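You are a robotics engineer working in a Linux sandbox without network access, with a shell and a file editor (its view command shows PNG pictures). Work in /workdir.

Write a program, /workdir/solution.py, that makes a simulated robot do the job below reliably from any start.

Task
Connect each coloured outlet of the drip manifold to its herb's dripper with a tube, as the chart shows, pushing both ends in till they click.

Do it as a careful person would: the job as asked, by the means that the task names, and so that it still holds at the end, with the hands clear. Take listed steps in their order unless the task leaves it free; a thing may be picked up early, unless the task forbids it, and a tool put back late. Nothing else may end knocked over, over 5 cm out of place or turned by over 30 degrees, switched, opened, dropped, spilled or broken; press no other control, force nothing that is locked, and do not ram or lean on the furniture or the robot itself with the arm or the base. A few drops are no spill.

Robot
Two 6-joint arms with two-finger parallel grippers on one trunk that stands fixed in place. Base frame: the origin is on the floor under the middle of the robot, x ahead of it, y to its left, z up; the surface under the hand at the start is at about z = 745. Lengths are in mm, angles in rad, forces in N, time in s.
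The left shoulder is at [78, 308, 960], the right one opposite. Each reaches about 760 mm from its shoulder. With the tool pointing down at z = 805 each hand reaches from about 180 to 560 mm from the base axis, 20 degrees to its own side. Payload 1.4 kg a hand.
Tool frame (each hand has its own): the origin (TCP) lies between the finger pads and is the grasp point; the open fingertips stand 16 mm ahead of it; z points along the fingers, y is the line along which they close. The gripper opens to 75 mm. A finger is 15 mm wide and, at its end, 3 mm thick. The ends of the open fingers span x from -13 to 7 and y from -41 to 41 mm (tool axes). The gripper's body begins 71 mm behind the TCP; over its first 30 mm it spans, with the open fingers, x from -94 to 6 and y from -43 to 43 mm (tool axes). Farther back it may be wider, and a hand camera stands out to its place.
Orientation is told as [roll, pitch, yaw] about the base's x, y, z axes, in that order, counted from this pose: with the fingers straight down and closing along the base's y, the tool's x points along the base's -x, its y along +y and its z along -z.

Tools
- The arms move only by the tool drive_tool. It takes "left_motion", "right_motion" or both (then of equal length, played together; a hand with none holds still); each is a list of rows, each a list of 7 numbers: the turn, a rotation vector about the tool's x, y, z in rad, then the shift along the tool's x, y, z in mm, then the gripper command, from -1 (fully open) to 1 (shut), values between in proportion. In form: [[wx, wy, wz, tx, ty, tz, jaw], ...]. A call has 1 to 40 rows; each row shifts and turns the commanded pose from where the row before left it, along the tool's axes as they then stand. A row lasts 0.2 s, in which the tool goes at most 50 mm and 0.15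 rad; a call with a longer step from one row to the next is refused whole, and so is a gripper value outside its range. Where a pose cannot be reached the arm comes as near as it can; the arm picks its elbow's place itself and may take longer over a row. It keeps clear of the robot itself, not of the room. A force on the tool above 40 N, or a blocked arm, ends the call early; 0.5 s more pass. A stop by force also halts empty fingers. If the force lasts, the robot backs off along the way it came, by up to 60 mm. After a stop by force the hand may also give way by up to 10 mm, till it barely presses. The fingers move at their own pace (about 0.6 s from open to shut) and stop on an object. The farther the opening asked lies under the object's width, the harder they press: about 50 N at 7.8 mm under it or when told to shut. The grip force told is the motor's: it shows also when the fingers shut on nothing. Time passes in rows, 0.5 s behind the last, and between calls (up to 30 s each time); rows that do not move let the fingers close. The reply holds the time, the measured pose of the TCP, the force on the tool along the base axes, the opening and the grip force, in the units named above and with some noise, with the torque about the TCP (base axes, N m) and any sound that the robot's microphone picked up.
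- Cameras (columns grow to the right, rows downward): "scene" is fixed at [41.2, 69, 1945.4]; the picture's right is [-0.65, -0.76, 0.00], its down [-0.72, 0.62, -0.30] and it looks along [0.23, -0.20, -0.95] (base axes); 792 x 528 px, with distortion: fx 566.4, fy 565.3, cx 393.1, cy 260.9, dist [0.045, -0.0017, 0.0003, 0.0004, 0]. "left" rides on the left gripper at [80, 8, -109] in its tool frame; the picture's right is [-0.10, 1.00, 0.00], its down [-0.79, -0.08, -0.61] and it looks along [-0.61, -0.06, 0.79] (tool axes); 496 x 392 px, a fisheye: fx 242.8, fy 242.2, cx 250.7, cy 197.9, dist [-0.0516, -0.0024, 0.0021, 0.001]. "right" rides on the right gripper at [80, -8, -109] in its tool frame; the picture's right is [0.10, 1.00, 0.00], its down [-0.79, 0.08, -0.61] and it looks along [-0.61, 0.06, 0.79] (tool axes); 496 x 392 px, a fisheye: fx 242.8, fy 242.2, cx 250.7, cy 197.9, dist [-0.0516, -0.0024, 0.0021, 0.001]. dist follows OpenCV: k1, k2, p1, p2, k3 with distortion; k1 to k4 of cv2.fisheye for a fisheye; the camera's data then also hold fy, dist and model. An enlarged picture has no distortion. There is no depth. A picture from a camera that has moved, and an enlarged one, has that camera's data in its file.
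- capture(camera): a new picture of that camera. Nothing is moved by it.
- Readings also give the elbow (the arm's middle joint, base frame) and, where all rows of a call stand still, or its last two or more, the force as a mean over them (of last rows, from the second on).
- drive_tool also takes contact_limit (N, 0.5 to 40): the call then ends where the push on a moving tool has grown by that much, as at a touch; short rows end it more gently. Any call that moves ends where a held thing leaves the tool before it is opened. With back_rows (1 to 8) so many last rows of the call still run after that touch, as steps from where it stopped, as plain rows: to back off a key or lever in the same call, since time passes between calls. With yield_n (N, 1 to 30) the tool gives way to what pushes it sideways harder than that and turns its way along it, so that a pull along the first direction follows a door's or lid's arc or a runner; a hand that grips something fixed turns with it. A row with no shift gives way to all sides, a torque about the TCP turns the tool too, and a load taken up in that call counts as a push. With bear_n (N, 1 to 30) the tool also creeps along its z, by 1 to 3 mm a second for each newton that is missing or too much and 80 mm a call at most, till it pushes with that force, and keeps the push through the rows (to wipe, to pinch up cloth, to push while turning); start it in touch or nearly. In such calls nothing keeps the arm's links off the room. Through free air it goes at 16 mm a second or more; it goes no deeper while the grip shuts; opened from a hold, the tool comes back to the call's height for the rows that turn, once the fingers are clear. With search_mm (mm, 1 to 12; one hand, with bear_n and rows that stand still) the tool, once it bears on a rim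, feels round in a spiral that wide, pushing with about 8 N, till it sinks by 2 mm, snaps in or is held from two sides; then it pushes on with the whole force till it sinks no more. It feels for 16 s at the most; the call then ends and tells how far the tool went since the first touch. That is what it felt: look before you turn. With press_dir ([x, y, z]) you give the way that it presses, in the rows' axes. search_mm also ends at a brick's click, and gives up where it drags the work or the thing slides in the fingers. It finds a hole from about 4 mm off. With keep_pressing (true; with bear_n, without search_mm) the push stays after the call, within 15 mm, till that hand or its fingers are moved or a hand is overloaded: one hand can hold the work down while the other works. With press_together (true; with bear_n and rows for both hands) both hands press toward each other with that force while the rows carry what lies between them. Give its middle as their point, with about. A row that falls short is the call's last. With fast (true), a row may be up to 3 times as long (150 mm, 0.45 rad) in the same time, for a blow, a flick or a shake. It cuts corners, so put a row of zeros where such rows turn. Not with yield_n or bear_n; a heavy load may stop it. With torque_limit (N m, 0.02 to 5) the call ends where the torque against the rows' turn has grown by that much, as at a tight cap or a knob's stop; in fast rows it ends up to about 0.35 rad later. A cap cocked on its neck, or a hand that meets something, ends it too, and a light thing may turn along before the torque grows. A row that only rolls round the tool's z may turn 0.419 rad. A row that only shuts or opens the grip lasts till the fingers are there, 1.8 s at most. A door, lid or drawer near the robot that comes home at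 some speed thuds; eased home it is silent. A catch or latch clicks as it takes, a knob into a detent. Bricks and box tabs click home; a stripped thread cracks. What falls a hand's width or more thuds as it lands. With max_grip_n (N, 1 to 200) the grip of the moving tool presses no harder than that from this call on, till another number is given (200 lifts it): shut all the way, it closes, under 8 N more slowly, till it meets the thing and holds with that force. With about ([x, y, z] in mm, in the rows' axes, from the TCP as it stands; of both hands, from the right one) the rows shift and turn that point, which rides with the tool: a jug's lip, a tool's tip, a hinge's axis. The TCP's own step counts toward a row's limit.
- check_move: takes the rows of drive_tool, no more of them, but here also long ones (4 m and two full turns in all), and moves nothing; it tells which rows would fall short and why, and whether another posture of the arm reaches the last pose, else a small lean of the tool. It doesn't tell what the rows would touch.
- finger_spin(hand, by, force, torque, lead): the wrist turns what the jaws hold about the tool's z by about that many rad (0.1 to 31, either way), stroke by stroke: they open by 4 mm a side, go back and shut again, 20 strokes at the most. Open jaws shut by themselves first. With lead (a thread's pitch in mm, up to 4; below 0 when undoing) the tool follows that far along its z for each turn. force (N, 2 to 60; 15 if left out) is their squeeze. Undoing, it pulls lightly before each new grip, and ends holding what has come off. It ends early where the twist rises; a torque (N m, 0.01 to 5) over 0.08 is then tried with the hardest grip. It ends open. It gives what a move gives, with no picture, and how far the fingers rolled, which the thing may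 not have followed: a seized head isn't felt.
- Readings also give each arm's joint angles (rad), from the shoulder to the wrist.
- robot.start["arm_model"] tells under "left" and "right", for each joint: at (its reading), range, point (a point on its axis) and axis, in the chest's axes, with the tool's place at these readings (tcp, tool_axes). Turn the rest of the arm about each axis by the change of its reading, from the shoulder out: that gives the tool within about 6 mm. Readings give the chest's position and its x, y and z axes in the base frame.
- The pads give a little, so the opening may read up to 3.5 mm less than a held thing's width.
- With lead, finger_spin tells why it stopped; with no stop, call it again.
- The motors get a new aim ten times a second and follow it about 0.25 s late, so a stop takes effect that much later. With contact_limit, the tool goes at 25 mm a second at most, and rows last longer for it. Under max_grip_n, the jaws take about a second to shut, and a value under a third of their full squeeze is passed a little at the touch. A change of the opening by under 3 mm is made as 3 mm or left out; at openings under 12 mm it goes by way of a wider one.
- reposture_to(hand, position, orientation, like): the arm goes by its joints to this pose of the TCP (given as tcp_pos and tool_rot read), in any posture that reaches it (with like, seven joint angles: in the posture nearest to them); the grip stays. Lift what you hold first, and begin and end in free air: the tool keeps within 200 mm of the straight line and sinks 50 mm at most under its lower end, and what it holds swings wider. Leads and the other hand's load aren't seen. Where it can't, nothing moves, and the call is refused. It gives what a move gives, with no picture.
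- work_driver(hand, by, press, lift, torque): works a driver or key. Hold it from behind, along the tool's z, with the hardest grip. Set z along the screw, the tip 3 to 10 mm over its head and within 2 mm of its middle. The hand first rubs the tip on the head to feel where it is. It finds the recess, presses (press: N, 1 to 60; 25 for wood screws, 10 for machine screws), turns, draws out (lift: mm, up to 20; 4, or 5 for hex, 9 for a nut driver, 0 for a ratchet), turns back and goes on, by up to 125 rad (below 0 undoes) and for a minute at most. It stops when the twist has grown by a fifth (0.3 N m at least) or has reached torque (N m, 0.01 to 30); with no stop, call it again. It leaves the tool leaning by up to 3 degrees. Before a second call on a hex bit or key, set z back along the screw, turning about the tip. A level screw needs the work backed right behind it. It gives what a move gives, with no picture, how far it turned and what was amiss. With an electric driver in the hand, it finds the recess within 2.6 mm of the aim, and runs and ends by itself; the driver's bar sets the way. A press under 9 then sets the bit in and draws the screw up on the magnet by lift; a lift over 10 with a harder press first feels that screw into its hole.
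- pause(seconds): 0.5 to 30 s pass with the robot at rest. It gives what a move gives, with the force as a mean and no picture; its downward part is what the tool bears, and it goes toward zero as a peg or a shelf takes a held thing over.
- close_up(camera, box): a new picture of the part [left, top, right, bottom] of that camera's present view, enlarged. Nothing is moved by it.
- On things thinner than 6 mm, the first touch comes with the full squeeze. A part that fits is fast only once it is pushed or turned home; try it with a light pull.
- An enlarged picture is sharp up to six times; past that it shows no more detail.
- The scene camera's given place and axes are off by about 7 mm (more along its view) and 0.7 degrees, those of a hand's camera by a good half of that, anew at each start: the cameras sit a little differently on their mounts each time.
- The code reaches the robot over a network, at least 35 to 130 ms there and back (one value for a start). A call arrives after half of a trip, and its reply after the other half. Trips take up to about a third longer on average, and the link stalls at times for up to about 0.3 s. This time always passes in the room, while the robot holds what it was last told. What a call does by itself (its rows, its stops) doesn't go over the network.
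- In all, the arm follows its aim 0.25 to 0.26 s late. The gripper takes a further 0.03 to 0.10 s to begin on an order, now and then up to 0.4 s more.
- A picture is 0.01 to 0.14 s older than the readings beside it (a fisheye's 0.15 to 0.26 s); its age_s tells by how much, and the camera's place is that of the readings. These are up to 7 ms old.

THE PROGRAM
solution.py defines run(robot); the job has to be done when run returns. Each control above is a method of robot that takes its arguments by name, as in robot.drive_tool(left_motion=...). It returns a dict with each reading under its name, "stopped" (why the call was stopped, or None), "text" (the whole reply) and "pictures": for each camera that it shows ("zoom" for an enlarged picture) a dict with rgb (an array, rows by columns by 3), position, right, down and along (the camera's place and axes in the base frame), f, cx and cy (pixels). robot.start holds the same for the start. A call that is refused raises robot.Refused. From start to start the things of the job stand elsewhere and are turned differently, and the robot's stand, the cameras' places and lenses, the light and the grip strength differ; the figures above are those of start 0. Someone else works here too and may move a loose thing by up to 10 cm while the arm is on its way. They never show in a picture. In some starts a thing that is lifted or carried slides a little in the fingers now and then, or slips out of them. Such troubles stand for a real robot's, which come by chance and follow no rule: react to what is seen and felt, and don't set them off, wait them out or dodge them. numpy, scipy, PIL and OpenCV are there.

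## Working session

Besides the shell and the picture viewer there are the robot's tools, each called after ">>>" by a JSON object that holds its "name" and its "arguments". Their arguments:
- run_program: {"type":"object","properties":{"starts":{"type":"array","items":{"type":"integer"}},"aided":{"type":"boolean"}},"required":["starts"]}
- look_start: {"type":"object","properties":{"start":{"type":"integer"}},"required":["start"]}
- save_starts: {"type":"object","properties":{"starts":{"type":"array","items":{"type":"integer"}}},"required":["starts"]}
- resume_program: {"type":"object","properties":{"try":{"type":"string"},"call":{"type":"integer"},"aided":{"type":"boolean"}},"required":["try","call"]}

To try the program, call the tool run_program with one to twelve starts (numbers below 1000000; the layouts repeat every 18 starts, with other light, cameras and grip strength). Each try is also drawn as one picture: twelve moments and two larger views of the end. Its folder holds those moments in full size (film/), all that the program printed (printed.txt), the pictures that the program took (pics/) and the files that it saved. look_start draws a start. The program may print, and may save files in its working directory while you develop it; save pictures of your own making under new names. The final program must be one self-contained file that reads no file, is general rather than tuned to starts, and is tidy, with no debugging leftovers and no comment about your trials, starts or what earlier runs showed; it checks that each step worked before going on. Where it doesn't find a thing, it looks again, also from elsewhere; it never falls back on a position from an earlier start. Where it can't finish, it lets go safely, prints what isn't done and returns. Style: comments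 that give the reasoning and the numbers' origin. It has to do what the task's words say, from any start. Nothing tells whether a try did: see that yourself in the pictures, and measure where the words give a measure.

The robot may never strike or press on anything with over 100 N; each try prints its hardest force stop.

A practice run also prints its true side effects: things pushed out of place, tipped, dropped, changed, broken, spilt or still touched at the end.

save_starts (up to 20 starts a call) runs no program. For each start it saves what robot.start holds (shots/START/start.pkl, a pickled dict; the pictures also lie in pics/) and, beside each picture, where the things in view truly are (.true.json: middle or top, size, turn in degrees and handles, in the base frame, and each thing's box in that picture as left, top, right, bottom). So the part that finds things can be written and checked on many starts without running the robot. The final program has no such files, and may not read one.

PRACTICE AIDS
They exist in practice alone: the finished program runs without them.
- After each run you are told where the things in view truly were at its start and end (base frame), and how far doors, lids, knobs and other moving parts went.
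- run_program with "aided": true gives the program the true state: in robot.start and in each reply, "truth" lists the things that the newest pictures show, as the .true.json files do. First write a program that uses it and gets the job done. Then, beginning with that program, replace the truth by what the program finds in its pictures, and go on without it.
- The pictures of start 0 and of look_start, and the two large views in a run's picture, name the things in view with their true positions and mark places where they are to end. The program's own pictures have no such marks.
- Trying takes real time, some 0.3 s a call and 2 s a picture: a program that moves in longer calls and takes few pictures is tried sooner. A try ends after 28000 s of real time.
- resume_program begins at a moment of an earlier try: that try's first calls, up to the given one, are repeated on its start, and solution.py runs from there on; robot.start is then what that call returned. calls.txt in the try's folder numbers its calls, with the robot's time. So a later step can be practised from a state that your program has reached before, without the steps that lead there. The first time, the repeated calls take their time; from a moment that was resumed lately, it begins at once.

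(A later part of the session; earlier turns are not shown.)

```bash
cd /workdir; cat src/j_plug.py
```

```text
# ---------------------------------------------------------------- plugging

# Turning a connector takes a push of about 0.4 times the grip, and up to 3 N more against the tube. At a push as
# high as the grip it slides out instead, so the grip must not be too light.
LIGHT_GRIP, FIRST_PUSH, MOST_PUSH = 10, 3., 10.5
WATCH = False  #dbg


class Plugging(Handling):
    """Pivoting a held connector, pushing it home, and pulling one out again."""

    def __init__(self, robot):
        super().__init__(robot)
        self.stand = None      # where the held connector has been carried

    def see_both(self, arm, socket, top, guesses=None):
        """Looks at the held connector and the socket in one picture, so that the camera's errors cancel. Returns
        the socket's top."""
        view = self.see_held(arm, guesses or [self.held], top)
        guess, best = Pose(self.rig.t + top - self.rig(SOCKETS[socket]), self.rig.R), (0.35, top)
        for doubt in (1.5, 4.):
            reaches = np.array([1.7 * doubt, doubt, 1.2, 0.8, 0.5]) * view.pixels_per_mm(top)
            rig, quality, _ = fit_edges([view], rig_outline([socket], arm.hides()), guess, top,
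                                        spread([doubt, doubt, doubt / 2], 0.2), reaches)
            best = max(best, (quality, rig(SOCKETS[socket])), key=lambda fit: fit[0])
            if quality > 0.65:
                break
        quality, top = best; note('both', view, conn=arm.pose @ self.held, rig=Pose(self.rig.t + top - self.rig(SOCKETS[socket]), self.rig.R), tool=arm.pose, w=arm.width); print(f'     socket q {quality:.2f}', top - self.rig(SOCKETS[socket]), 'tip', tool_axes(azimuth_of(-arm.pose.R[:, 0])).T @ ((arm.pose @ self.held)(TIP) - top) * [-1, 1, -1])  #dbg
        return best[1]

    def find_top(self, arm, socket):
        """The top of the socket that the hand has come to: first by the whole rig, then from close by."""
        view = arm.look()
        rig = arm.sight_rig(view) or self.rig
        note('rig', view, rig=rig)  #dbg
        return self.see_both(arm, socket, rig(SOCKETS[socket]))

    def carry(self, arm, stand, goal, first):
        """Brings the held connector to the goal at a socket; first is where the tube's other end is plugged, if so.

        An arch may have sagged over the socket, so a plugged tube's end comes in from the far side and sweeps it back.
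        """
        was, self.stand, self.attempt = self.stand, stand, goal
        say(f'  carry {stand.socket} yaw {wrap(stand.yaw) / DEG:.0f} az {wrap(stand.azimuth) / DEG:.0f} lean {lean_of(goal.R) / DEG:.0f} n={self.robot.n}', '' if first is None else f'need {tube_needed(self.room, first, *stand[:2]):.0f}')  #dbg
        if was and was.socket == stand.socket and np.all(np.abs(wrap(np.subtract(was, stand)[1:])) < [25 * DEG, 8 * DEG]):
            arm.move(goal, speed=15)
        elif first is None:
            self.lower_toward(arm, goal, stand.azimuth, 300)
        else:
            spare = np.clip(255 - tube_needed(self.room, first, stand.socket, stand.yaw), 0, 45)
            sides = [goal] + [Pose(goal.t + spare * heading(a) + 10 * UP, goal.R) for a in np.arange(0, 360, 45) * DEG]
            clear = chord_distance(self.rig.inverse()([pose.t for pose in sides]), self.room.joined)
            costs = np.maximum(110 - clear, 0) / 25 + [norm(pose.t - goal.t) / 150 for pose in sides]
            self.swing(arm, first, cheapest(zip(costs, sides), lambda pose: self.room.cost(arm, pose, HELD_WIDTH))[1] or goal)
            arm.move(goal, speed=15)
        self.robot.film()  #dbg

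    # ------------------------------------------------------------ setting the connector upright

    def pivot(self, arm, top, lean, wanted, depth):
        """Turns the connector between the pads toward the wanted slant. Returns the socket's top and the last push.

        With a light grip, the spigot's tip is held against the socket's side, at least depth mm under its top, while
        the hand swings over it. The pads' friction is unknown, so the push grows by what each step has fallen short.
        """
        held, way = self.held, np.sign(slant_of(self.held) - wanted)
        ahead, R = way * heading(self.stand.yaw), tool_axes(self.stand.yaw, lean)
        hinge, lever = held([0, 0, -overhang_of(held)]), overhang_of(held) + SPIGOT_LENGTH
        rest = top + ahead * (SOCKET_SIZES[self.stand.socket][0] + 1.5)

        def at_tilt(tilt):      # while the connector leans, its face leaves room for the tip to lie deeper
            deep = depth + np.interp(tilt / DEG, [-10, 35], [0, 3])
            return rest - deep * UP + lever * (np.sin(tilt) * ahead + np.cos(tilt) * UP)

        tilt, last = way * (slant_of(held) - lean), max(way * (wanted - lean) - 4 * DEG, -18 * DEG)      # it springs back
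        start = Pose(at_tilt(tilt) + 4 * ahead - R @ hinge, R)
        arm.move(raised(start, 14), speed=15)
        arm.settle(start, 1.8, speed=8)
        arm.grip(JAW_SHUT, max_grip_n=LIGHT_GRIP)
        push, drift = FIRST_PUSH, np.zeros(3)
        for _ in range(12):
            aim = at_tilt(max(tilt - 14 * DEG, last))
            aim[2] = (aim + at_tilt(tilt))[2] / 2      # a hand that rose ahead of the turn would lift the tip over the rim
            arm.move(Pose(aim - drift - R @ hinge, R), speed=6, force=-push * ahead, at=hinge)
            short = (arm.pose(hinge) - aim) @ ahead
            tilt = np.arcsin(np.clip((arm.pose(hinge) - rest) @ ahead / lever, -1, 1))
            drift = np.clip(drift + 0.6 * (arm.pose(hinge) - at_tilt(tilt)), -5, 5)
            print(f'  pivot push {push:.1f} short {short:.1f} tilt {tilt / DEG:.0f}/{last / DEG:.0f} off', (arm.pose(hinge) - at_tilt(tilt)) @ tool_axes(self.stand.yaw) * [-1, 1, -1], f'give {arm.give(ahead, hinge):.1f}', self.robot.grip)  #dbg
            if WATCH: self.watch(arm, top)  #dbg
            if tilt < last + 3 * DEG or push >= MOST_PUSH:      # a harder push only shifts the connector in the pads
                break
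            push = float(np.clip(push + short / arm.give(ahead, hinge), 0, MOST_PUSH))
        arm.grip(JAW_SHUT, max_grip_n=200)
        arm.move(Pose(arm.pose.t + 3 * ahead, R), Pose(arm.pose.t + 3 * ahead + 14 * UP, R), speed=10, free=False)
        turned = [held_as(lean + way * (tilt + more * DEG)) for more in (4, 18)]
        turned = [Pose(hinge + overhang_of(held) * guess.z, guess.R) for guess in turned]
        return self.see_both(arm, self.stand.socket, top, turned + [held] if push > 1.5 else [held] + turned), push

    def straighten(self, arm, stations, first, wanted, suits):
        """Takes the connector to the best of these stations and pivots it there till its slant suits."""
        _, stand, lean = best_pivoting(self.room, arm, stations, slant_of(self.held), wanted)
        if stand is None:
            raise Trouble('there is no socket to pivot the connector at')
        R, way = tool_axes(stand.yaw, lean), np.sign(slant_of(self.held) - wanted)
        beside = self.rig(SOCKETS[stand.socket]) + 18 * way * heading(stand.yaw) + 14 * UP
        self.carry(arm, stand, Pose(beside - R @ self.held(TIP), R), first)
        top, depth = self.find_top(arm, stand.socket), 5.5
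        for done in range(3):
            before = slant_of(self.held)
            top, push = self.pivot(arm, top, lean, wanted, depth)
            if suits(slant_of(self.held), 2 + 1.5 * done):
                return
            unmoved = abs(slant_of(self.held) - before) < 5 * DEG
            depth += 1.5 * (unmoved and push < 2)      # the tip has passed over the socket
            lean = best_pivoting(self.room, arm, [(0, stand)], slant_of(self.held), wanted)[2]
            if lean is None or not holds_well(self.held, 3.5) or (unmoved and push >= MOST_PUSH):
                break
        raise Trouble('the connector does not turn in the fingers')

    # ------------------------------------------------------------ pushing it home

    def touch(self, arm, point):
        """Sets the tip down at this point, and only then lets it push lightly: in free air, the push's lead would
        take it aside."""
        arm.settle(plug_pose(point, self.stand.yaw, self.held, 3.), 1., speed=10)
        down = plug_pose(point, self.stand.yaw, self.held, -4.)
        arm.move(down, down, down, speed=4, force=-UP * 6., at=self.held(TIP))

    def top_at_level(self, arm, top, level):
        """The socket's top by a new picture, given its height, or None if the picture does not bear that out.

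        A picture tells little along its line of sight; here the height tells that.
        """
        before, seen = self.held, self.see_both(arm, self.stand.socket, top)
        ray = unit(top - self.room.calibration.camera(arm, arm.q).t)
        own_ray = arm.pose.R.T @ ray
        self.held = Pose(self.held.t - own_ray * ((self.held(TIP) - before(TIP)) @ own_ray), self.held.R)
        tip = (arm.pose @ self.held)(TIP)
        found = seen + ray * (level + (tip - arm.pose(before(TIP)))[2] - seen[2]) / ray[2]
        print('  touch: top-tip', (found - tip) @ tool_axes(self.stand.yaw) * [-1, 1, -1], 'moved', found - top, self.robot.near(tip))  #dbg
        return found if norm(found - tip) < 11 and norm(found - top) < 9 else None

    def enter(self, arm, top, clicks):
        """Sets the spigot into the hole, where it sinks by 4 mm before the seal holds it back.

        The tip first touches the flat top beside the hole. That gives the height to tell the sinking by.
        """
        tip, level, yaw = self.held(TIP), None, self.stand.yaw
        sunk = lambda: level - arm.pose(tip)[2]
        for turn in range(8):
            beside = level is None
            self.touch(arm, top + beside * 6 * heading(yaw + (-1) ** turn * np.pi / 2))
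            level = arm.pose(tip)[2] if beside else max(level, arm.pose(tip)[2] - 0.5)
            for stirred in (False, True):
                print(f'  entry drop {sunk():.1f}', self.robot.near(arm.pose(tip)))  #dbg
                if arm.clicks > clicks or 2.5 < sunk() < 7:
                    return
                found = self.top_at_level(arm, top, level + arm.pose.R[2] @ (self.held(TIP) - tip))
                top = top if found is None else found
                miss = (top - (arm.pose @ self.held)(TIP)) * [1, 1, 0]
                if found is None or beside or norm(miss) > 3.5:
                    break
                if stirred and sunk() > 1.3 and norm(miss) < 2:
                    return
                if not stirred:      # friction holds the tip on the hole's edge unless the push leans toward the hole
                    leans = azimuth_of(miss) + np.array([0, 60, 120, 180, 240, 300, 0]) * DEG
                    arm.stir(plug_pose(top, yaw, self.held, -2.), [2.5 * heading(a) - 4 * UP for a in leans] + [-6 * UP], tip)
            arm.move(raised(arm.pose, 15 if found is None else 5), speed=10, free=False)
            if found is None or sunk() > 7 or (beside and abs(miss @ heading(yaw + np.pi / 2)) < 3):
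                top, level = self.see_both(arm, self.stand.socket, top), None
            self.check_hold()
        raise Trouble('the spigot does not find the hole')

    def check_hold(self):
        """The hand's lean was chosen for the connector's slant, so that must not have changed."""
        if not holds_well(self.held, 3.5) or abs(slant_of(self.held) - lean_of(self.attempt.R)) > 10 * DEG:
            raise Trouble('the connector has moved in the fingers')

    def plug(self, arm):
        """From a little above the socket to the click; then the hand lets go and backs off."""
        top, clicks = self.find_top(arm, self.stand.socket), arm.clicks
        self.check_hold()
        arm.move(plug_pose(top, self.stand.yaw, self.held, 7.), speed=15)
        top = self.see_both(arm, self.stand.socket, top)
        self.check_hold()
        self.enter(arm, top, clicks)
        entered, tip = arm.pose, self.held(TIP)
        with contextlib.suppress(Trouble):      # the click's jolt may set off the force stop
            for force in PUSHES:
                if arm.clicks == clicks:
                    arm.move(plug_pose(arm.pose(tip), self.stand.yaw, self.held, 0.), speed=10, force=-UP * force, at=tip)
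                    print('  press', force, arm.force, self.robot.near(arm.pose.t))  #dbg
        if arm.clicks > clicks:
            self.room.filled.add(self.stand.socket)
        # Before the fingers open, the push is taken off; the connector has gone in by 6 mm at most.
        arm.move(raised(entered, max(arm.pose.t[2] - entered.t[2], -6)), speed=12, force=-UP * 1., at=tip)
        if arm.clicks == clicks:
            raise Trouble('the connector does not click')
        self.see_both(arm, self.stand.socket, top); say(f'  plugged {self.stand.socket} n={self.robot.n} t={self.robot.t}')  #dbg
        self.room.failures, self.attempt = [], None
        self.let_go(arm)

    def install(self, arm, stands, first=None):
        """Sets the held connector upright and plugs it in one of these stands. As long as it sits well in the hand,
        a failure is met with another station or yaw."""
        stations = loose_stations(self.room, arm) if first is None else tethered_stations(self.room, first)
        stands = with_laying_reach(self.room, arm, stands) if first is None else stands
        self.stand = None
        for tries_left in range(4)[::-1]:
            try:
                least, stand, wanted = best_plugging(self.room, arm, stands)
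                if stand is None:
                    raise Trouble('the socket cannot be reached')

                def suits(slant, leeway):      # each pivot kinks the tube a little and shifts the connector in the pads
                    leeway += 3 * (abs(slant - wanted) < 8 * DEG)
                    return slant < MOST_SLANT and best_plugging(self.room, arm, stands, slant)[0] < least + leeway

                if not suits(slant_of(self.held), 2):
                    self.straighten(arm, [(cost + 0.4, station) for cost, station in stations]
                                    + [(0 if first is None else 0.5, stand)], first, wanted, suits)
                staying = [(cost + 0.3 * (stand != self.stand), stand) for cost, stand in stands]
                stand = best_plugging(self.room, arm, staying, slant_of(self.held))[1]
                self.carry(arm, stand, plug_pose(self.rig(SOCKETS[stand.socket]), stand.yaw, self.held, 16.), first)
                return self.plug(arm)
            except Trouble as trouble:
                say('  AGAIN', trouble, self.robot.n); self.robot.film()  #dbg
                if not tries_left or not self.attempt or self.stand.socket in self.room.filled or arm.width < 9:
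                    raise
            self.note_failure()
            arm.grip(JAW_SHUT, max_grip_n=200)
            self.lift(arm, 35)
            self.see_held(arm, [self.held])
            if not holds_well(self.held, 3.5):
                raise Trouble('the connector has slid in the fingers')

    def unplug(self, arm, stand, slant):
        """Pulls the connector out of a socket, with a pull that grows till it comes."""
        held, arm.jaw = held_as(slant), jaw_for(40)
        self.attempt = plug_pose(self.rig(SOCKETS[stand.socket]), stand.yaw, held)
        self.travel(arm, raised(self.attempt, 50))
        pose = plug_pose((arm.sight_rig(arm.look()) or self.rig)(SOCKETS[stand.socket]), stand.yaw, held)
        arm.settle(pose, 1.5, speed=10)
        arm.grip(JAW_SHUT, max_grip_n=200)
        self.see_held(arm, [held])
        if not holds_well(self.held, 2.):
            raise Trouble('the fingers get no good hold')
        pose, pops = arm.pose, arm.pops
        try:
            for force in (8., *PUSHES):
                if arm.pops == pops and arm.pose.t[2] < pose.t[2] + 0.3 * force + 8:
                    arm.move(raised(pose, 4), speed=10, force=UP * force, at=self.held(TIP))
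        finally:
            if arm.pops > pops or arm.pose.t[2] > pose.t[2] + 18:
                self.room.filled.discard(stand.socket)
            arm.pops = pops      # this one was meant
        if stand.socket in self.room.filled:
            arm.move(pose, speed=10, free=False)
            self.let_go(arm)
            raise Trouble('the connector does not come out')
        arm.move(raised(pose, 35), speed=15, free=False)
        self.see_held(arm, [self.held])
```

```bash
cd /workdir; cat src/k_job.py; cat exp.py; cat mk.sh
```

```text
# ---------------------------------------------------------------- the job

# Places to look for loose tubes, in the rig's frame: beside its ends first, then all around it.
BESIDE = [(-10, 335), (-10, -335)]
ELSEWHERE = [(20, -110), (20, 110), (200, 400), (200, -400), (0, 520), (0, -520), (150, 110), (150, -110)]
MOST_SETBACKS = 14      # for one tube; then the others go first


# Poses to see the rig from, for the left hand and mirrored for the right: x, y and z in the rig's frame, yaw and lean.
SURVEY = [(50, 130, 185, 0, 22), (20, 170, 130, -100, 10), (70, -60, 175, 50, 30), (0, 150, 120, 0, -25), (20, 100, 140, 80, 20)]


class Survey(Plugging):
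    """Finds the rig, calibrates the arms on it and reads the chart."""

    def __init__(self, robot):
        super().__init__(robot)
        self.reading = Reading()

    def scene(self, points=None):
        """The fixed camera's picture, enlarged to these points if they are given."""
        view = View(self.robot.capture(camera='scene')['pictures']['scene'])
        if points is None:
            return view
        return View(self.robot.close_up(camera='scene', box=view.box_around(points, 40))['pictures']['zoom'])

    def overviews(self):
        """Pictures of the whole table: the fixed camera's, and if that has not done, the hands'."""
        yield self.scene()
        for arm, side in zip(self.arms, (1, -1)):
            self.travel(arm, Pose([330, side * 200, CLEAR_HEIGHT + 30], tool_axes(-side * 20 * DEG, 20 * DEG)))
            yield View(self.robot.capture(camera=arm.hand)['pictures'][arm.hand])

    def sight_from(self, arm, x, y, z, yaw, lean):
        """Looks at the rig from this pose, or from as much farther to its own side as the arm needs. Returns the
        picture and the rig's pose in it; either may be None."""
        side = 1 if arm.hand == 'left' else -1
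        poses = (Pose(self.rig([x, side * (y + out), z]), tool_axes(side * yaw * DEG, lean * DEG)) for out in range(0, 400, 25))
        pose = next((pose for pose in poses if self.room.cost(arm, pose, 75.) < 0.5), None)
        if pose is None:
            return None, None
        self.travel(arm, pose, TABLE + 200)
        view = arm.look()
        rig = arm.sight_rig(view)
        note('survey', view, rig=rig)  #dbg
        if rig:
            self.reading.see_outlets(view, rig, arm.hides())
        return view, rig

    def see_labels(self, arm, which):
        view = arm.look_closely(self.rig(LABELS[which]), 45)
        self.reading.see_labels(view, self.rig, arm.hides())
        note('labels', view, rig=self.rig)  #dbg

    def calibrate(self, arm):
        """Lets a hand see the rig in several postures; the low ones only once a high one has borne out its place."""
        sightings = 0
        for i, pose in enumerate(SURVEY):
            if sightings or pose[2] > 170:
                rig = self.sight_from(arm, *pose)[1]
                sightings += rig is not None
                if rig and i == 0:
                    self.see_labels(arm, slice(0, 4) if arm.hand == 'left' else slice(3, 7))
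        return sightings >= 2

    def see_chart(self, view, rig, enlarged, hidden=None):
        """Finds the chart in a picture that shows the rig at this pose, and reads it in enlarged(its corners)."""
        chart, clarity = search_chart(view, rig)
        chart, quality = fit_chart(view, chart, hidden)
        if clarity > 0.4 and quality > 0.6:
            self.room.chart = self.room.chart or rig.inverse() @ chart
            view = enlarged(chart(np.vstack([DOTS, DOTS + NAME_TO * CHART_RIGHT])))
            self.reading.see_chart(view, fit_chart(view, chart, hidden)[0], hidden)

    def survey(self):
        for arm in self.arms:
            arm.drive(arm.path_through([PARKED], 45))
        for attempt, view in enumerate(self.overviews()):
            rig = search_rig(view)
            self.room = Room(Calibration(rig))
            print('rig', rig.t); self.robot.box = self.robot.box or view.box_around(rig([50, 0, 80]), 400)  #dbg
            for arm in self.arms:
                arm.calibration = self.room.calibration
            if attempt == 0:
                self.see_chart(view, rig, self.scene)
            if all(map(self.calibrate, self.arms)):
                return
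        raise Trouble('the manifold is not found')

    def read_chart(self):
        """Which outlet feeds which dripper. While that is in doubt, the hands look at chart and labels from nearer."""
        for y, arm in itertools.product((60, 160, -40), self.arms):
            pairs = self.reading.pairs()
            if pairs:
                return pairs
            view, _ = self.sight_from(arm, 130, y, 290, -10, 68)
            if view:
                self.see_chart(view, self.rig, lambda points: arm.look_closely(points, 30), arm.hides())
            rig = self.sight_from(arm, 30, y, 150, 0, 25)[1]
            for which in (slice(0, 3), slice(2, 5), slice(4, 7)) if rig else ():
                self.see_labels(arm, which)
        raise Trouble('the chart cannot be read')


class Job(Survey):
    """Connects one tube after the other."""

    def __init__(self, robot):
        super().__init__(robot)
        self.laid = {}            # for a socket, the azimuth in which its tube's free end should lie
        self.spoilt = []          # sockets and azimuths where a free end could not be had
        self.prospects = {}       # for a pair, what it would cost each arm to start its tube
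        self.tries = 0            # at the present free end since its tube was laid

    def look_for_loose(self, places):
        """Adds the loose tubes' connectors that are seen about these places."""
        within_reach = lambda point: any(norm((point - arm.kin.base)[:2]) < 540 for arm in self.arms)
        for x, y in places:
            target = self.rig([x, y, 0])
            try:
                arm, view = self.look_at(target, 0., arm=self.arms[int(y < 0)] if abs(y) > 300 else None)
            except Trouble:
                continue
            for connector in self.connectors_in(arm, view, lambda p: within_reach(p) and norm(p - target) < 230):
                if all(norm(middle_of(connector) - middle_of(other)) > 13 for other in self.loose):
                    self.loose.append(connector)
        print('loose', [(*self.rig.inverse()(c.t).round().astype(int).tolist(), round(azimuth_of(-c.z) / DEG)) for c in self.loose])  #dbg

    # ------------------------------------------------------------ the first end

    def landings(self, room, first, second):
        """landing_costs, with some more beside other connectors and where it has gone wrong before."""
        costs = landing_costs(room.changed([first]), self.arms, first, second)
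        for i, azimuth in enumerate(AZIMUTHS):
            middle = middle_of(landing(room, first, azimuth))
            costs[i] += tightness(min((norm(middle_of(c) - middle) for c in self.loose), default=np.inf), 0, 45)
        for socket, azimuth in self.spoilt:
            costs += (socket == first) * (0.7 + 1.5 * (np.abs(wrap(AZIMUTHS - azimuth)) < 12 * DEG))
        return costs

    def first_stands(self, room, pair):
        return [stand for first, second in (pair, pair[::-1])
                for stand in starting_stands(room, first, self.landings(room, first, second))]

    def choose_tube(self, pairs, stands):
        """The arm and the loose connector for the first of these pairs, so that the later ones get theirs too.

        Also tells whether that connector has to be moved to a better place first.
        """
        room = self.room
        for pair in pairs:
            if pair == pairs[0] or pair not in self.prospects:
                options = stands if pair == pairs[0] else self.first_stands(room, pair)
                self.prospects[pair] = [starting_cost(room, arm, options) for arm in self.arms]
            room = room.changed(pair)
        taking = np.array([[best_grasp(self.room, arm, c)[0] for c in self.loose] for arm in self.arms])
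        sides = np.array([self.rig.inverse()(c.t)[1] for c in self.loose])
        moving = np.where(np.outer([1, -1], sides) > 0, 7., 30.)      # a tube is hardly moved to the other side
        starting = np.array([self.prospects[pair] for pair in pairs]).T
        # The more arches stand, the worse is a long way over them with a hanging tube.
        carrying = np.array([(1 + 0.4 * (len(self.room.joined) + i)) * ((sides - SOCKETS[list(pair), 1].mean()) / 400) ** 2
                             for i, pair in enumerate(pairs)])
        costs = np.minimum(starting[:, :, None] + np.minimum(taking, moving)[:, None, :] + carrying, 100.)
        chosen = dict(zip(*linear_sum_assignment(costs.min(0) - 100. * (np.arange(len(pairs)) == 0)[:, None])))
        if 0 not in chosen or costs[:, 0, chosen[0]].min() >= 100:
            raise Trouble('no loose tube is within reach')
        which = costs[:, 0, chosen[0]].argmin()
        return self.arms[which], self.loose.pop(chosen[0]), taking[which, chosen[0]] == np.inf

    def start_tube(self, pairs, setbacks):
        """Plugs a loose tube in at one socket of the first pair; one that lies badly is only moved for now."""
        if setbacks or not self.loose:
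            self.loose = []
            self.look_for_loose(BESIDE)
            if setbacks % 3 == 2 or len(self.loose) < len(pairs):
                self.look_for_loose(ELSEWHERE)
        stands = self.first_stands(self.room, pairs[0])
        arm, connector, lies_badly = self.choose_tube(pairs, stands)
        say('TUBE', pairs[0], arm.hand, np.round(self.prospects[pairs[0]], 1), self.rig.inverse()(connector.t), self.robot.n, self.robot.t)  #dbg
        if lies_badly:
            self.move_end(connector)
            self.loose = []
        else:
            self.take(arm, connector)
            self.install_first(arm, stands)

    def install_first(self, arm, stands):
        self.tries = 0
        try:
            self.install(arm, stands)
        finally:
            if self.stand:
                self.laid[self.stand.socket] = self.stand.azimuth + 0.35 * wrap(self.stand.yaw - self.stand.azimuth)

    def move_end(self, connector, first=None, is_meant=None):
        """Takes a connector that lies badly in any way, and puts it down in a better place."""
        arm = min(self.arms, key=lambda arm: any_grasp(self.room, arm, connector)[0])
        say('MOVE', arm.hand, self.robot.n)  #dbg
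        self.take(arm, connector, False, is_meant)
        self.put_down(arm, first)

    def put_down(self, arm, first):
        """Lays the held end where it can be taken well; first is where the tube's other end is plugged in, if so."""
        if first is None:
            bed, pose = best_bed(self.room, arm, self.arms, self.held, self.loose)
        else:
            costs = self.landings(self.room, first, self.partner(first))
            now = azimuth_of(arm.pose.t - self.rig(SOCKETS[first]))
            costs = (np.roll(costs, 1) + costs + np.roll(costs, -1)) / 3 + np.minimum(laying_costs(self.room, first), 4) \
                + (wrap(AZIMUTHS - now) / (150 * DEG)) ** 2
            beds = [(min(cost, 50), landing(self.room, first, azimuth)) for cost, azimuth in zip(costs, AZIMUTHS)]
            bed, pose = best_release(self.room, arm, self.held, [bed for bed in beds if lands_freely(self.room, bed[1])])
        if pose is None:
            raise Trouble('there is no place to put the tube')
        say('  put down at', self.rig.inverse()(bed.t), round(azimuth_of(-bed.z) / DEG), self.robot.n)  #dbg
        self.attempt = pose
        if first is None:
            self.lower_toward(arm, pose, azimuth_of(-bed.z), 340)
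        else:
            self.laid[first] = azimuth_of(bed.z)
            self.swing(arm, first, pose)
        self.attempt = None
        self.let_go(arm)

    # ------------------------------------------------------------ the second end

    def partner(self, socket):
        return next(sum(pair) - socket for pair in self.room.pairs if socket in pair)

    def strangeness(self, first, connector):
        """How little this looks like the free end of the tube at first: under 1 it does, over 3 it cannot be.

        That end lies some 230 mm from the plug and leans on its spigot, and the tube leads from its tail to the plug.
        """
        anchor = self.rig(SOCKETS[first])
        out = (middle_of(connector) - anchor) * [1, 1, 0]
        askew = norm(cross(unit(out), connector.z * [1, 1, 0])) + 2 * max(0., -unit(out) @ connector.z)
        flat = connector.z[2] > -0.2
        among_loose = abs(self.rig.inverse()(connector.t)[1]) > 255
        known = any(norm(middle_of(connector) - middle_of(other)) < 14 for other in self.loose)
        doubt = max(0., 170 - norm(out)) / 120 + 1.5 * askew + 0.3 * flat
        return max(0., norm(connector([0, 0, -60]) - anchor) - 235) / 15 + known * (1 + 2 * flat) \
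            + (2 * doubt if flat and among_loose else min(doubt, 2.5))

    def find_free_end(self, first, arm):
        """The other connector of the tube that is plugged in at first, or None."""
        anchor, seen = self.rig(SOCKETS[first]), []
        strangeness = functools.partial(self.strangeness, first)
        for turn, reach, enough in ((0, 1, 1), (0, 0.5, 1.5), (60, 0.9, 1.5), (-60, 0.9, 2), (120, 0.9, 2), (-120, 0.9, 2), (180, 0.9, 3)):
            azimuth = self.laid[first] + turn * DEG
            target = anchor + reach * SPAN[first >= COUNT] * heading(azimuth)
            try:
                arm, view = self.look_at(np.array([*target[:2], TABLE]), azimuth + np.pi, arm=arm)
                seen += self.connectors_in(arm, view, lambda point: norm((point - anchor)[:2]) < 350)
            except Trouble:
                pass
            print('  candidates', [(round(float(strangeness(c)), 1), *self.rig.inverse()(c.t).round().astype(int).tolist()) for c in seen])  #dbg
            if min(map(strangeness, seen), default=enough) < enough:
                return min(seen, key=strangeness)
        return None

    def finish_tube(self, first):
        """Takes the free end of the tube that is plugged in at first and plugs it in. An end that lies badly is moved;
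        where that cannot be done or things keep failing, the tube is pulled out and laid anew."""
        second = self.partner(first)
        self.tries += 1
        finishing = {arm: finishing_cost(self.room, arm, first, second) for arm in self.arms}
        if self.tries % 5 == 0 or min(finishing.values()) == np.inf:
            return self.lay_again(first, second)
        cost = lambda arm, c: best_grasp(self.room, arm, c)[0] + finishing[arm]
        expected = landing(self.room, first, self.laid[first])
        connector = self.find_free_end(first, min(self.arms, key=lambda arm: min(cost(arm, expected), 9 + finishing[arm])))
        if connector is None:
            return self.lay_again(first, second)
        arm = min(self.arms, key=lambda arm: cost(arm, connector))
        d = connector.t - self.rig(SOCKETS[first]); say(' E2', arm.hand, self.robot.n, 'landed', round(norm(d[:2])), 'err', round(wrap(azimuth_of(d) - self.laid[first]) / DEG), 'tilt', round(tilt_of(connector) / DEG), 'askew', round(wrap(azimuth_of(connector.z) - azimuth_of(d)) / DEG), 'cost', round(cost(arm, connector), 1))  #dbg
        self.laid[first] = azimuth_of(connector.t - self.rig(SOCKETS[first]))
        is_meant = lambda c: self.strangeness(first, c) < 3
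        if cost(arm, connector) < np.inf:
            self.take(arm, connector, is_meant=is_meant)
            return self.install(arm, tethered_stands(self.room, first, second), first)
        if self.tries % 5 > 2 or min(any_grasp(self.room, arm, connector)[0] for arm in self.arms) > 5:
            return self.lay_again(first, second)
        self.spoilt.append((first, self.laid[first]))
        self.move_end(connector, first, is_meant)

    def lay_again(self, first, second):
        self.spoilt.append((first, self.laid[first]))
        room = self.room.changed(emptied=[first])
        room.failures, stands = self.room.failures, self.first_stands(room, (first, second))
        holds = [((turn / (25 * DEG)) ** 2, Stand(first, self.laid[first] + turn, self.laid[first]))
                 for turn in np.arange(-70, 71, 10) * DEG]
        pulls = {arm: best_plugging(room, arm, holds) for arm in self.arms}
        cost, arm = cheapest([(pulls[arm][0], arm) for arm in self.arms], lambda arm: min(starting_cost(room, arm, stands), 50))
        if arm is None:
            raise Trouble('the tube cannot be pulled out')
        say('RELAY', arm.hand, cost, self.robot.n)  #dbg
        self.unplug(arm, *pulls[arm][1:])
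        self.install_first(arm, stands)

    # ------------------------------------------------------------ all of it

    def recover(self, pair):
        """After a step that failed: whatever the hand still holds is put down, and the hand goes up.

        A loose tube is let go on the table only: dropped, it might end on the floor. Where the way up is barred, the
        camera has caught under an arch, and the hand backs out toward its palm's side.
        """
        arm, plugged = self.working, self.room.filled & set(pair)
        self.note_failure()
        for tries in range(5 if arm else 0):
            try:
                if tries:
                    arm.move(Pose(arm.pose.t - 25 * tries * unit(arm.pose.R[:, 0] * [1, 1, 0]), arm.pose.R), speed=15, free=False)
                if self.held and arm.width > 1.5 and not self.grips_plug(arm) and tries < 4:
                    arm.grip(JAW_SHUT, max_grip_n=200 if arm.width > 9 else 25)
                    self.lift(arm, 30)
                    self.put_down(arm, min(plugged, default=None))
                else:
                    self.let_go(arm)
                return arm.move(self.above(arm, arm.pose, CLEAR_HEIGHT), speed=25)
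            except Trouble as trouble:
                say('  recover:', trouble, self.robot.n)  #dbg
                self.note_failure()

    def grips_plug(self, arm):
        return any(norm(arm.pose(PINCH) - self.rig(SOCKETS[i]) - OVERHANG * UP) < 15 for i in self.room.filled)

    def inspect(self):
        """Looks whether the plugs are in their sockets. One that two pictures fail to show counts as come out."""
        for arm in self.arms:
            arm.pops = 0
        misses = dict.fromkeys(self.room.filled, 0)
        for yaw, y in itertools.product(np.array([0, 40, -40]) * DEG, (110, -110)):
            doubtful = [i for i, count in misses.items() if count < 2 and SOCKETS[i, 1] * y >= 0]
            if not doubtful:
                continue
            arm, _ = self.look_at(self.rig([50, y, 70]), yaw, 330.)
            view = arm.look_closely(self.rig(SOCKETS[doubtful]), 45)
            note('inspect', view, rig=self.rig)  #dbg
            for i in doubtful:
                body = self.rig(SOCKETS[i] + np.array([[a, b, z] for a in (-4, 4) for b in (-4, 4) for z in (8, 14, 20)]))
                shown = body[view.shows(body) & ~arm.hides()(view, body)]
                teal = np.mean(coolness(view.sample(view.project(shown))) > 0.5) if len(shown) > 8 else None
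                print('  inspect', i, teal)  #dbg
                if teal is not None and teal > 0.2:
                    del misses[i]
                elif teal is not None:
                    misses[i] += 1
        for i in (i for i, count in misses.items() if count >= 2):
            say('POP', i, self.robot.n)  #dbg
            self.room.filled.discard(i)
            self.laid[self.partner(i)] = azimuth_of(self.rig.R @ (SOCKETS[i] - SOCKETS[self.partner(i)]))

    def connect_all(self):
        """The tubes go from the middle outward, so that the hand always has a free side; of two that cross, first the
        one with the inner dripper. One that is half done comes before all."""
        outward = lambda pair: (pair[0] != COUNT // 2, abs(SOCKETS[pair[1], 1]), abs(SOCKETS[pair[0], 1]))
        pairs = sorted(self.room.pairs, key=outward)
        setbacks, inspected = dict.fromkeys(pairs, 0), False
        while True:
            waiting = [pair for pair in pairs if pair not in self.room.joined and setbacks[pair] < MOST_SETBACKS]
            if not waiting and inspected:
                return
            pair = max(waiting, key=lambda pair: len(self.room.filled & set(pair)), default=())
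            plugged, count = self.room.filled & set(pair), len(self.room.filled)
            inspected = not waiting
            try:
                if not waiting or any(arm.pops for arm in self.arms):
                    self.inspect()
                elif plugged:
                    self.finish_tube(*plugged)
                else:
                    self.start_tube(waiting, setbacks[pair])
            except Trouble as trouble:
                say('TROUBLE', trouble, self.robot.n); self.robot.film(); self.robot.trouble()  #dbg
                self.recover(pair)
            if pair:
                setbacks[pair] += len(self.room.filled) <= count

    def clear_hands(self):
        """The hand that worked last lets go and returns to its side; the other is there already."""
        for _ in range(2):
            try:
                return self.working and self.park(self.working)
            except Trouble:
                self.recover(())


def run(robot):
    job = Job(robot)
    robot.job = job  #dbg
    try:
        job.survey()
        job.room.pairs = job.read_chart()
        job.connect_all()
        for outlet, dripper in job.room.pairs:
            if (outlet, dripper) not in job.room.joined:
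                print(f'Not done: the tube from outlet {outlet + 1} to dripper {dripper - COUNT + 1}, counted from the left.')
    except Trouble as trouble:
        print(f'Not done: no tube is connected, because {trouble}.')
    job.clear_hands()
MAX_TROUBLES=10
_run=run
def run(robot):
    robot=Spy(robot)
    try: _run(robot); robot.film()
    except Enough: pass
    finally: say('END', robot.job.room and len(robot.job.room.filled), 'cpu', round(_time.process_time())); save_log()
cd /workdir; cat src/[a-y]_*.py src/z_dbg.py exp.py > solution.py; python -m py_compile solution.py
```

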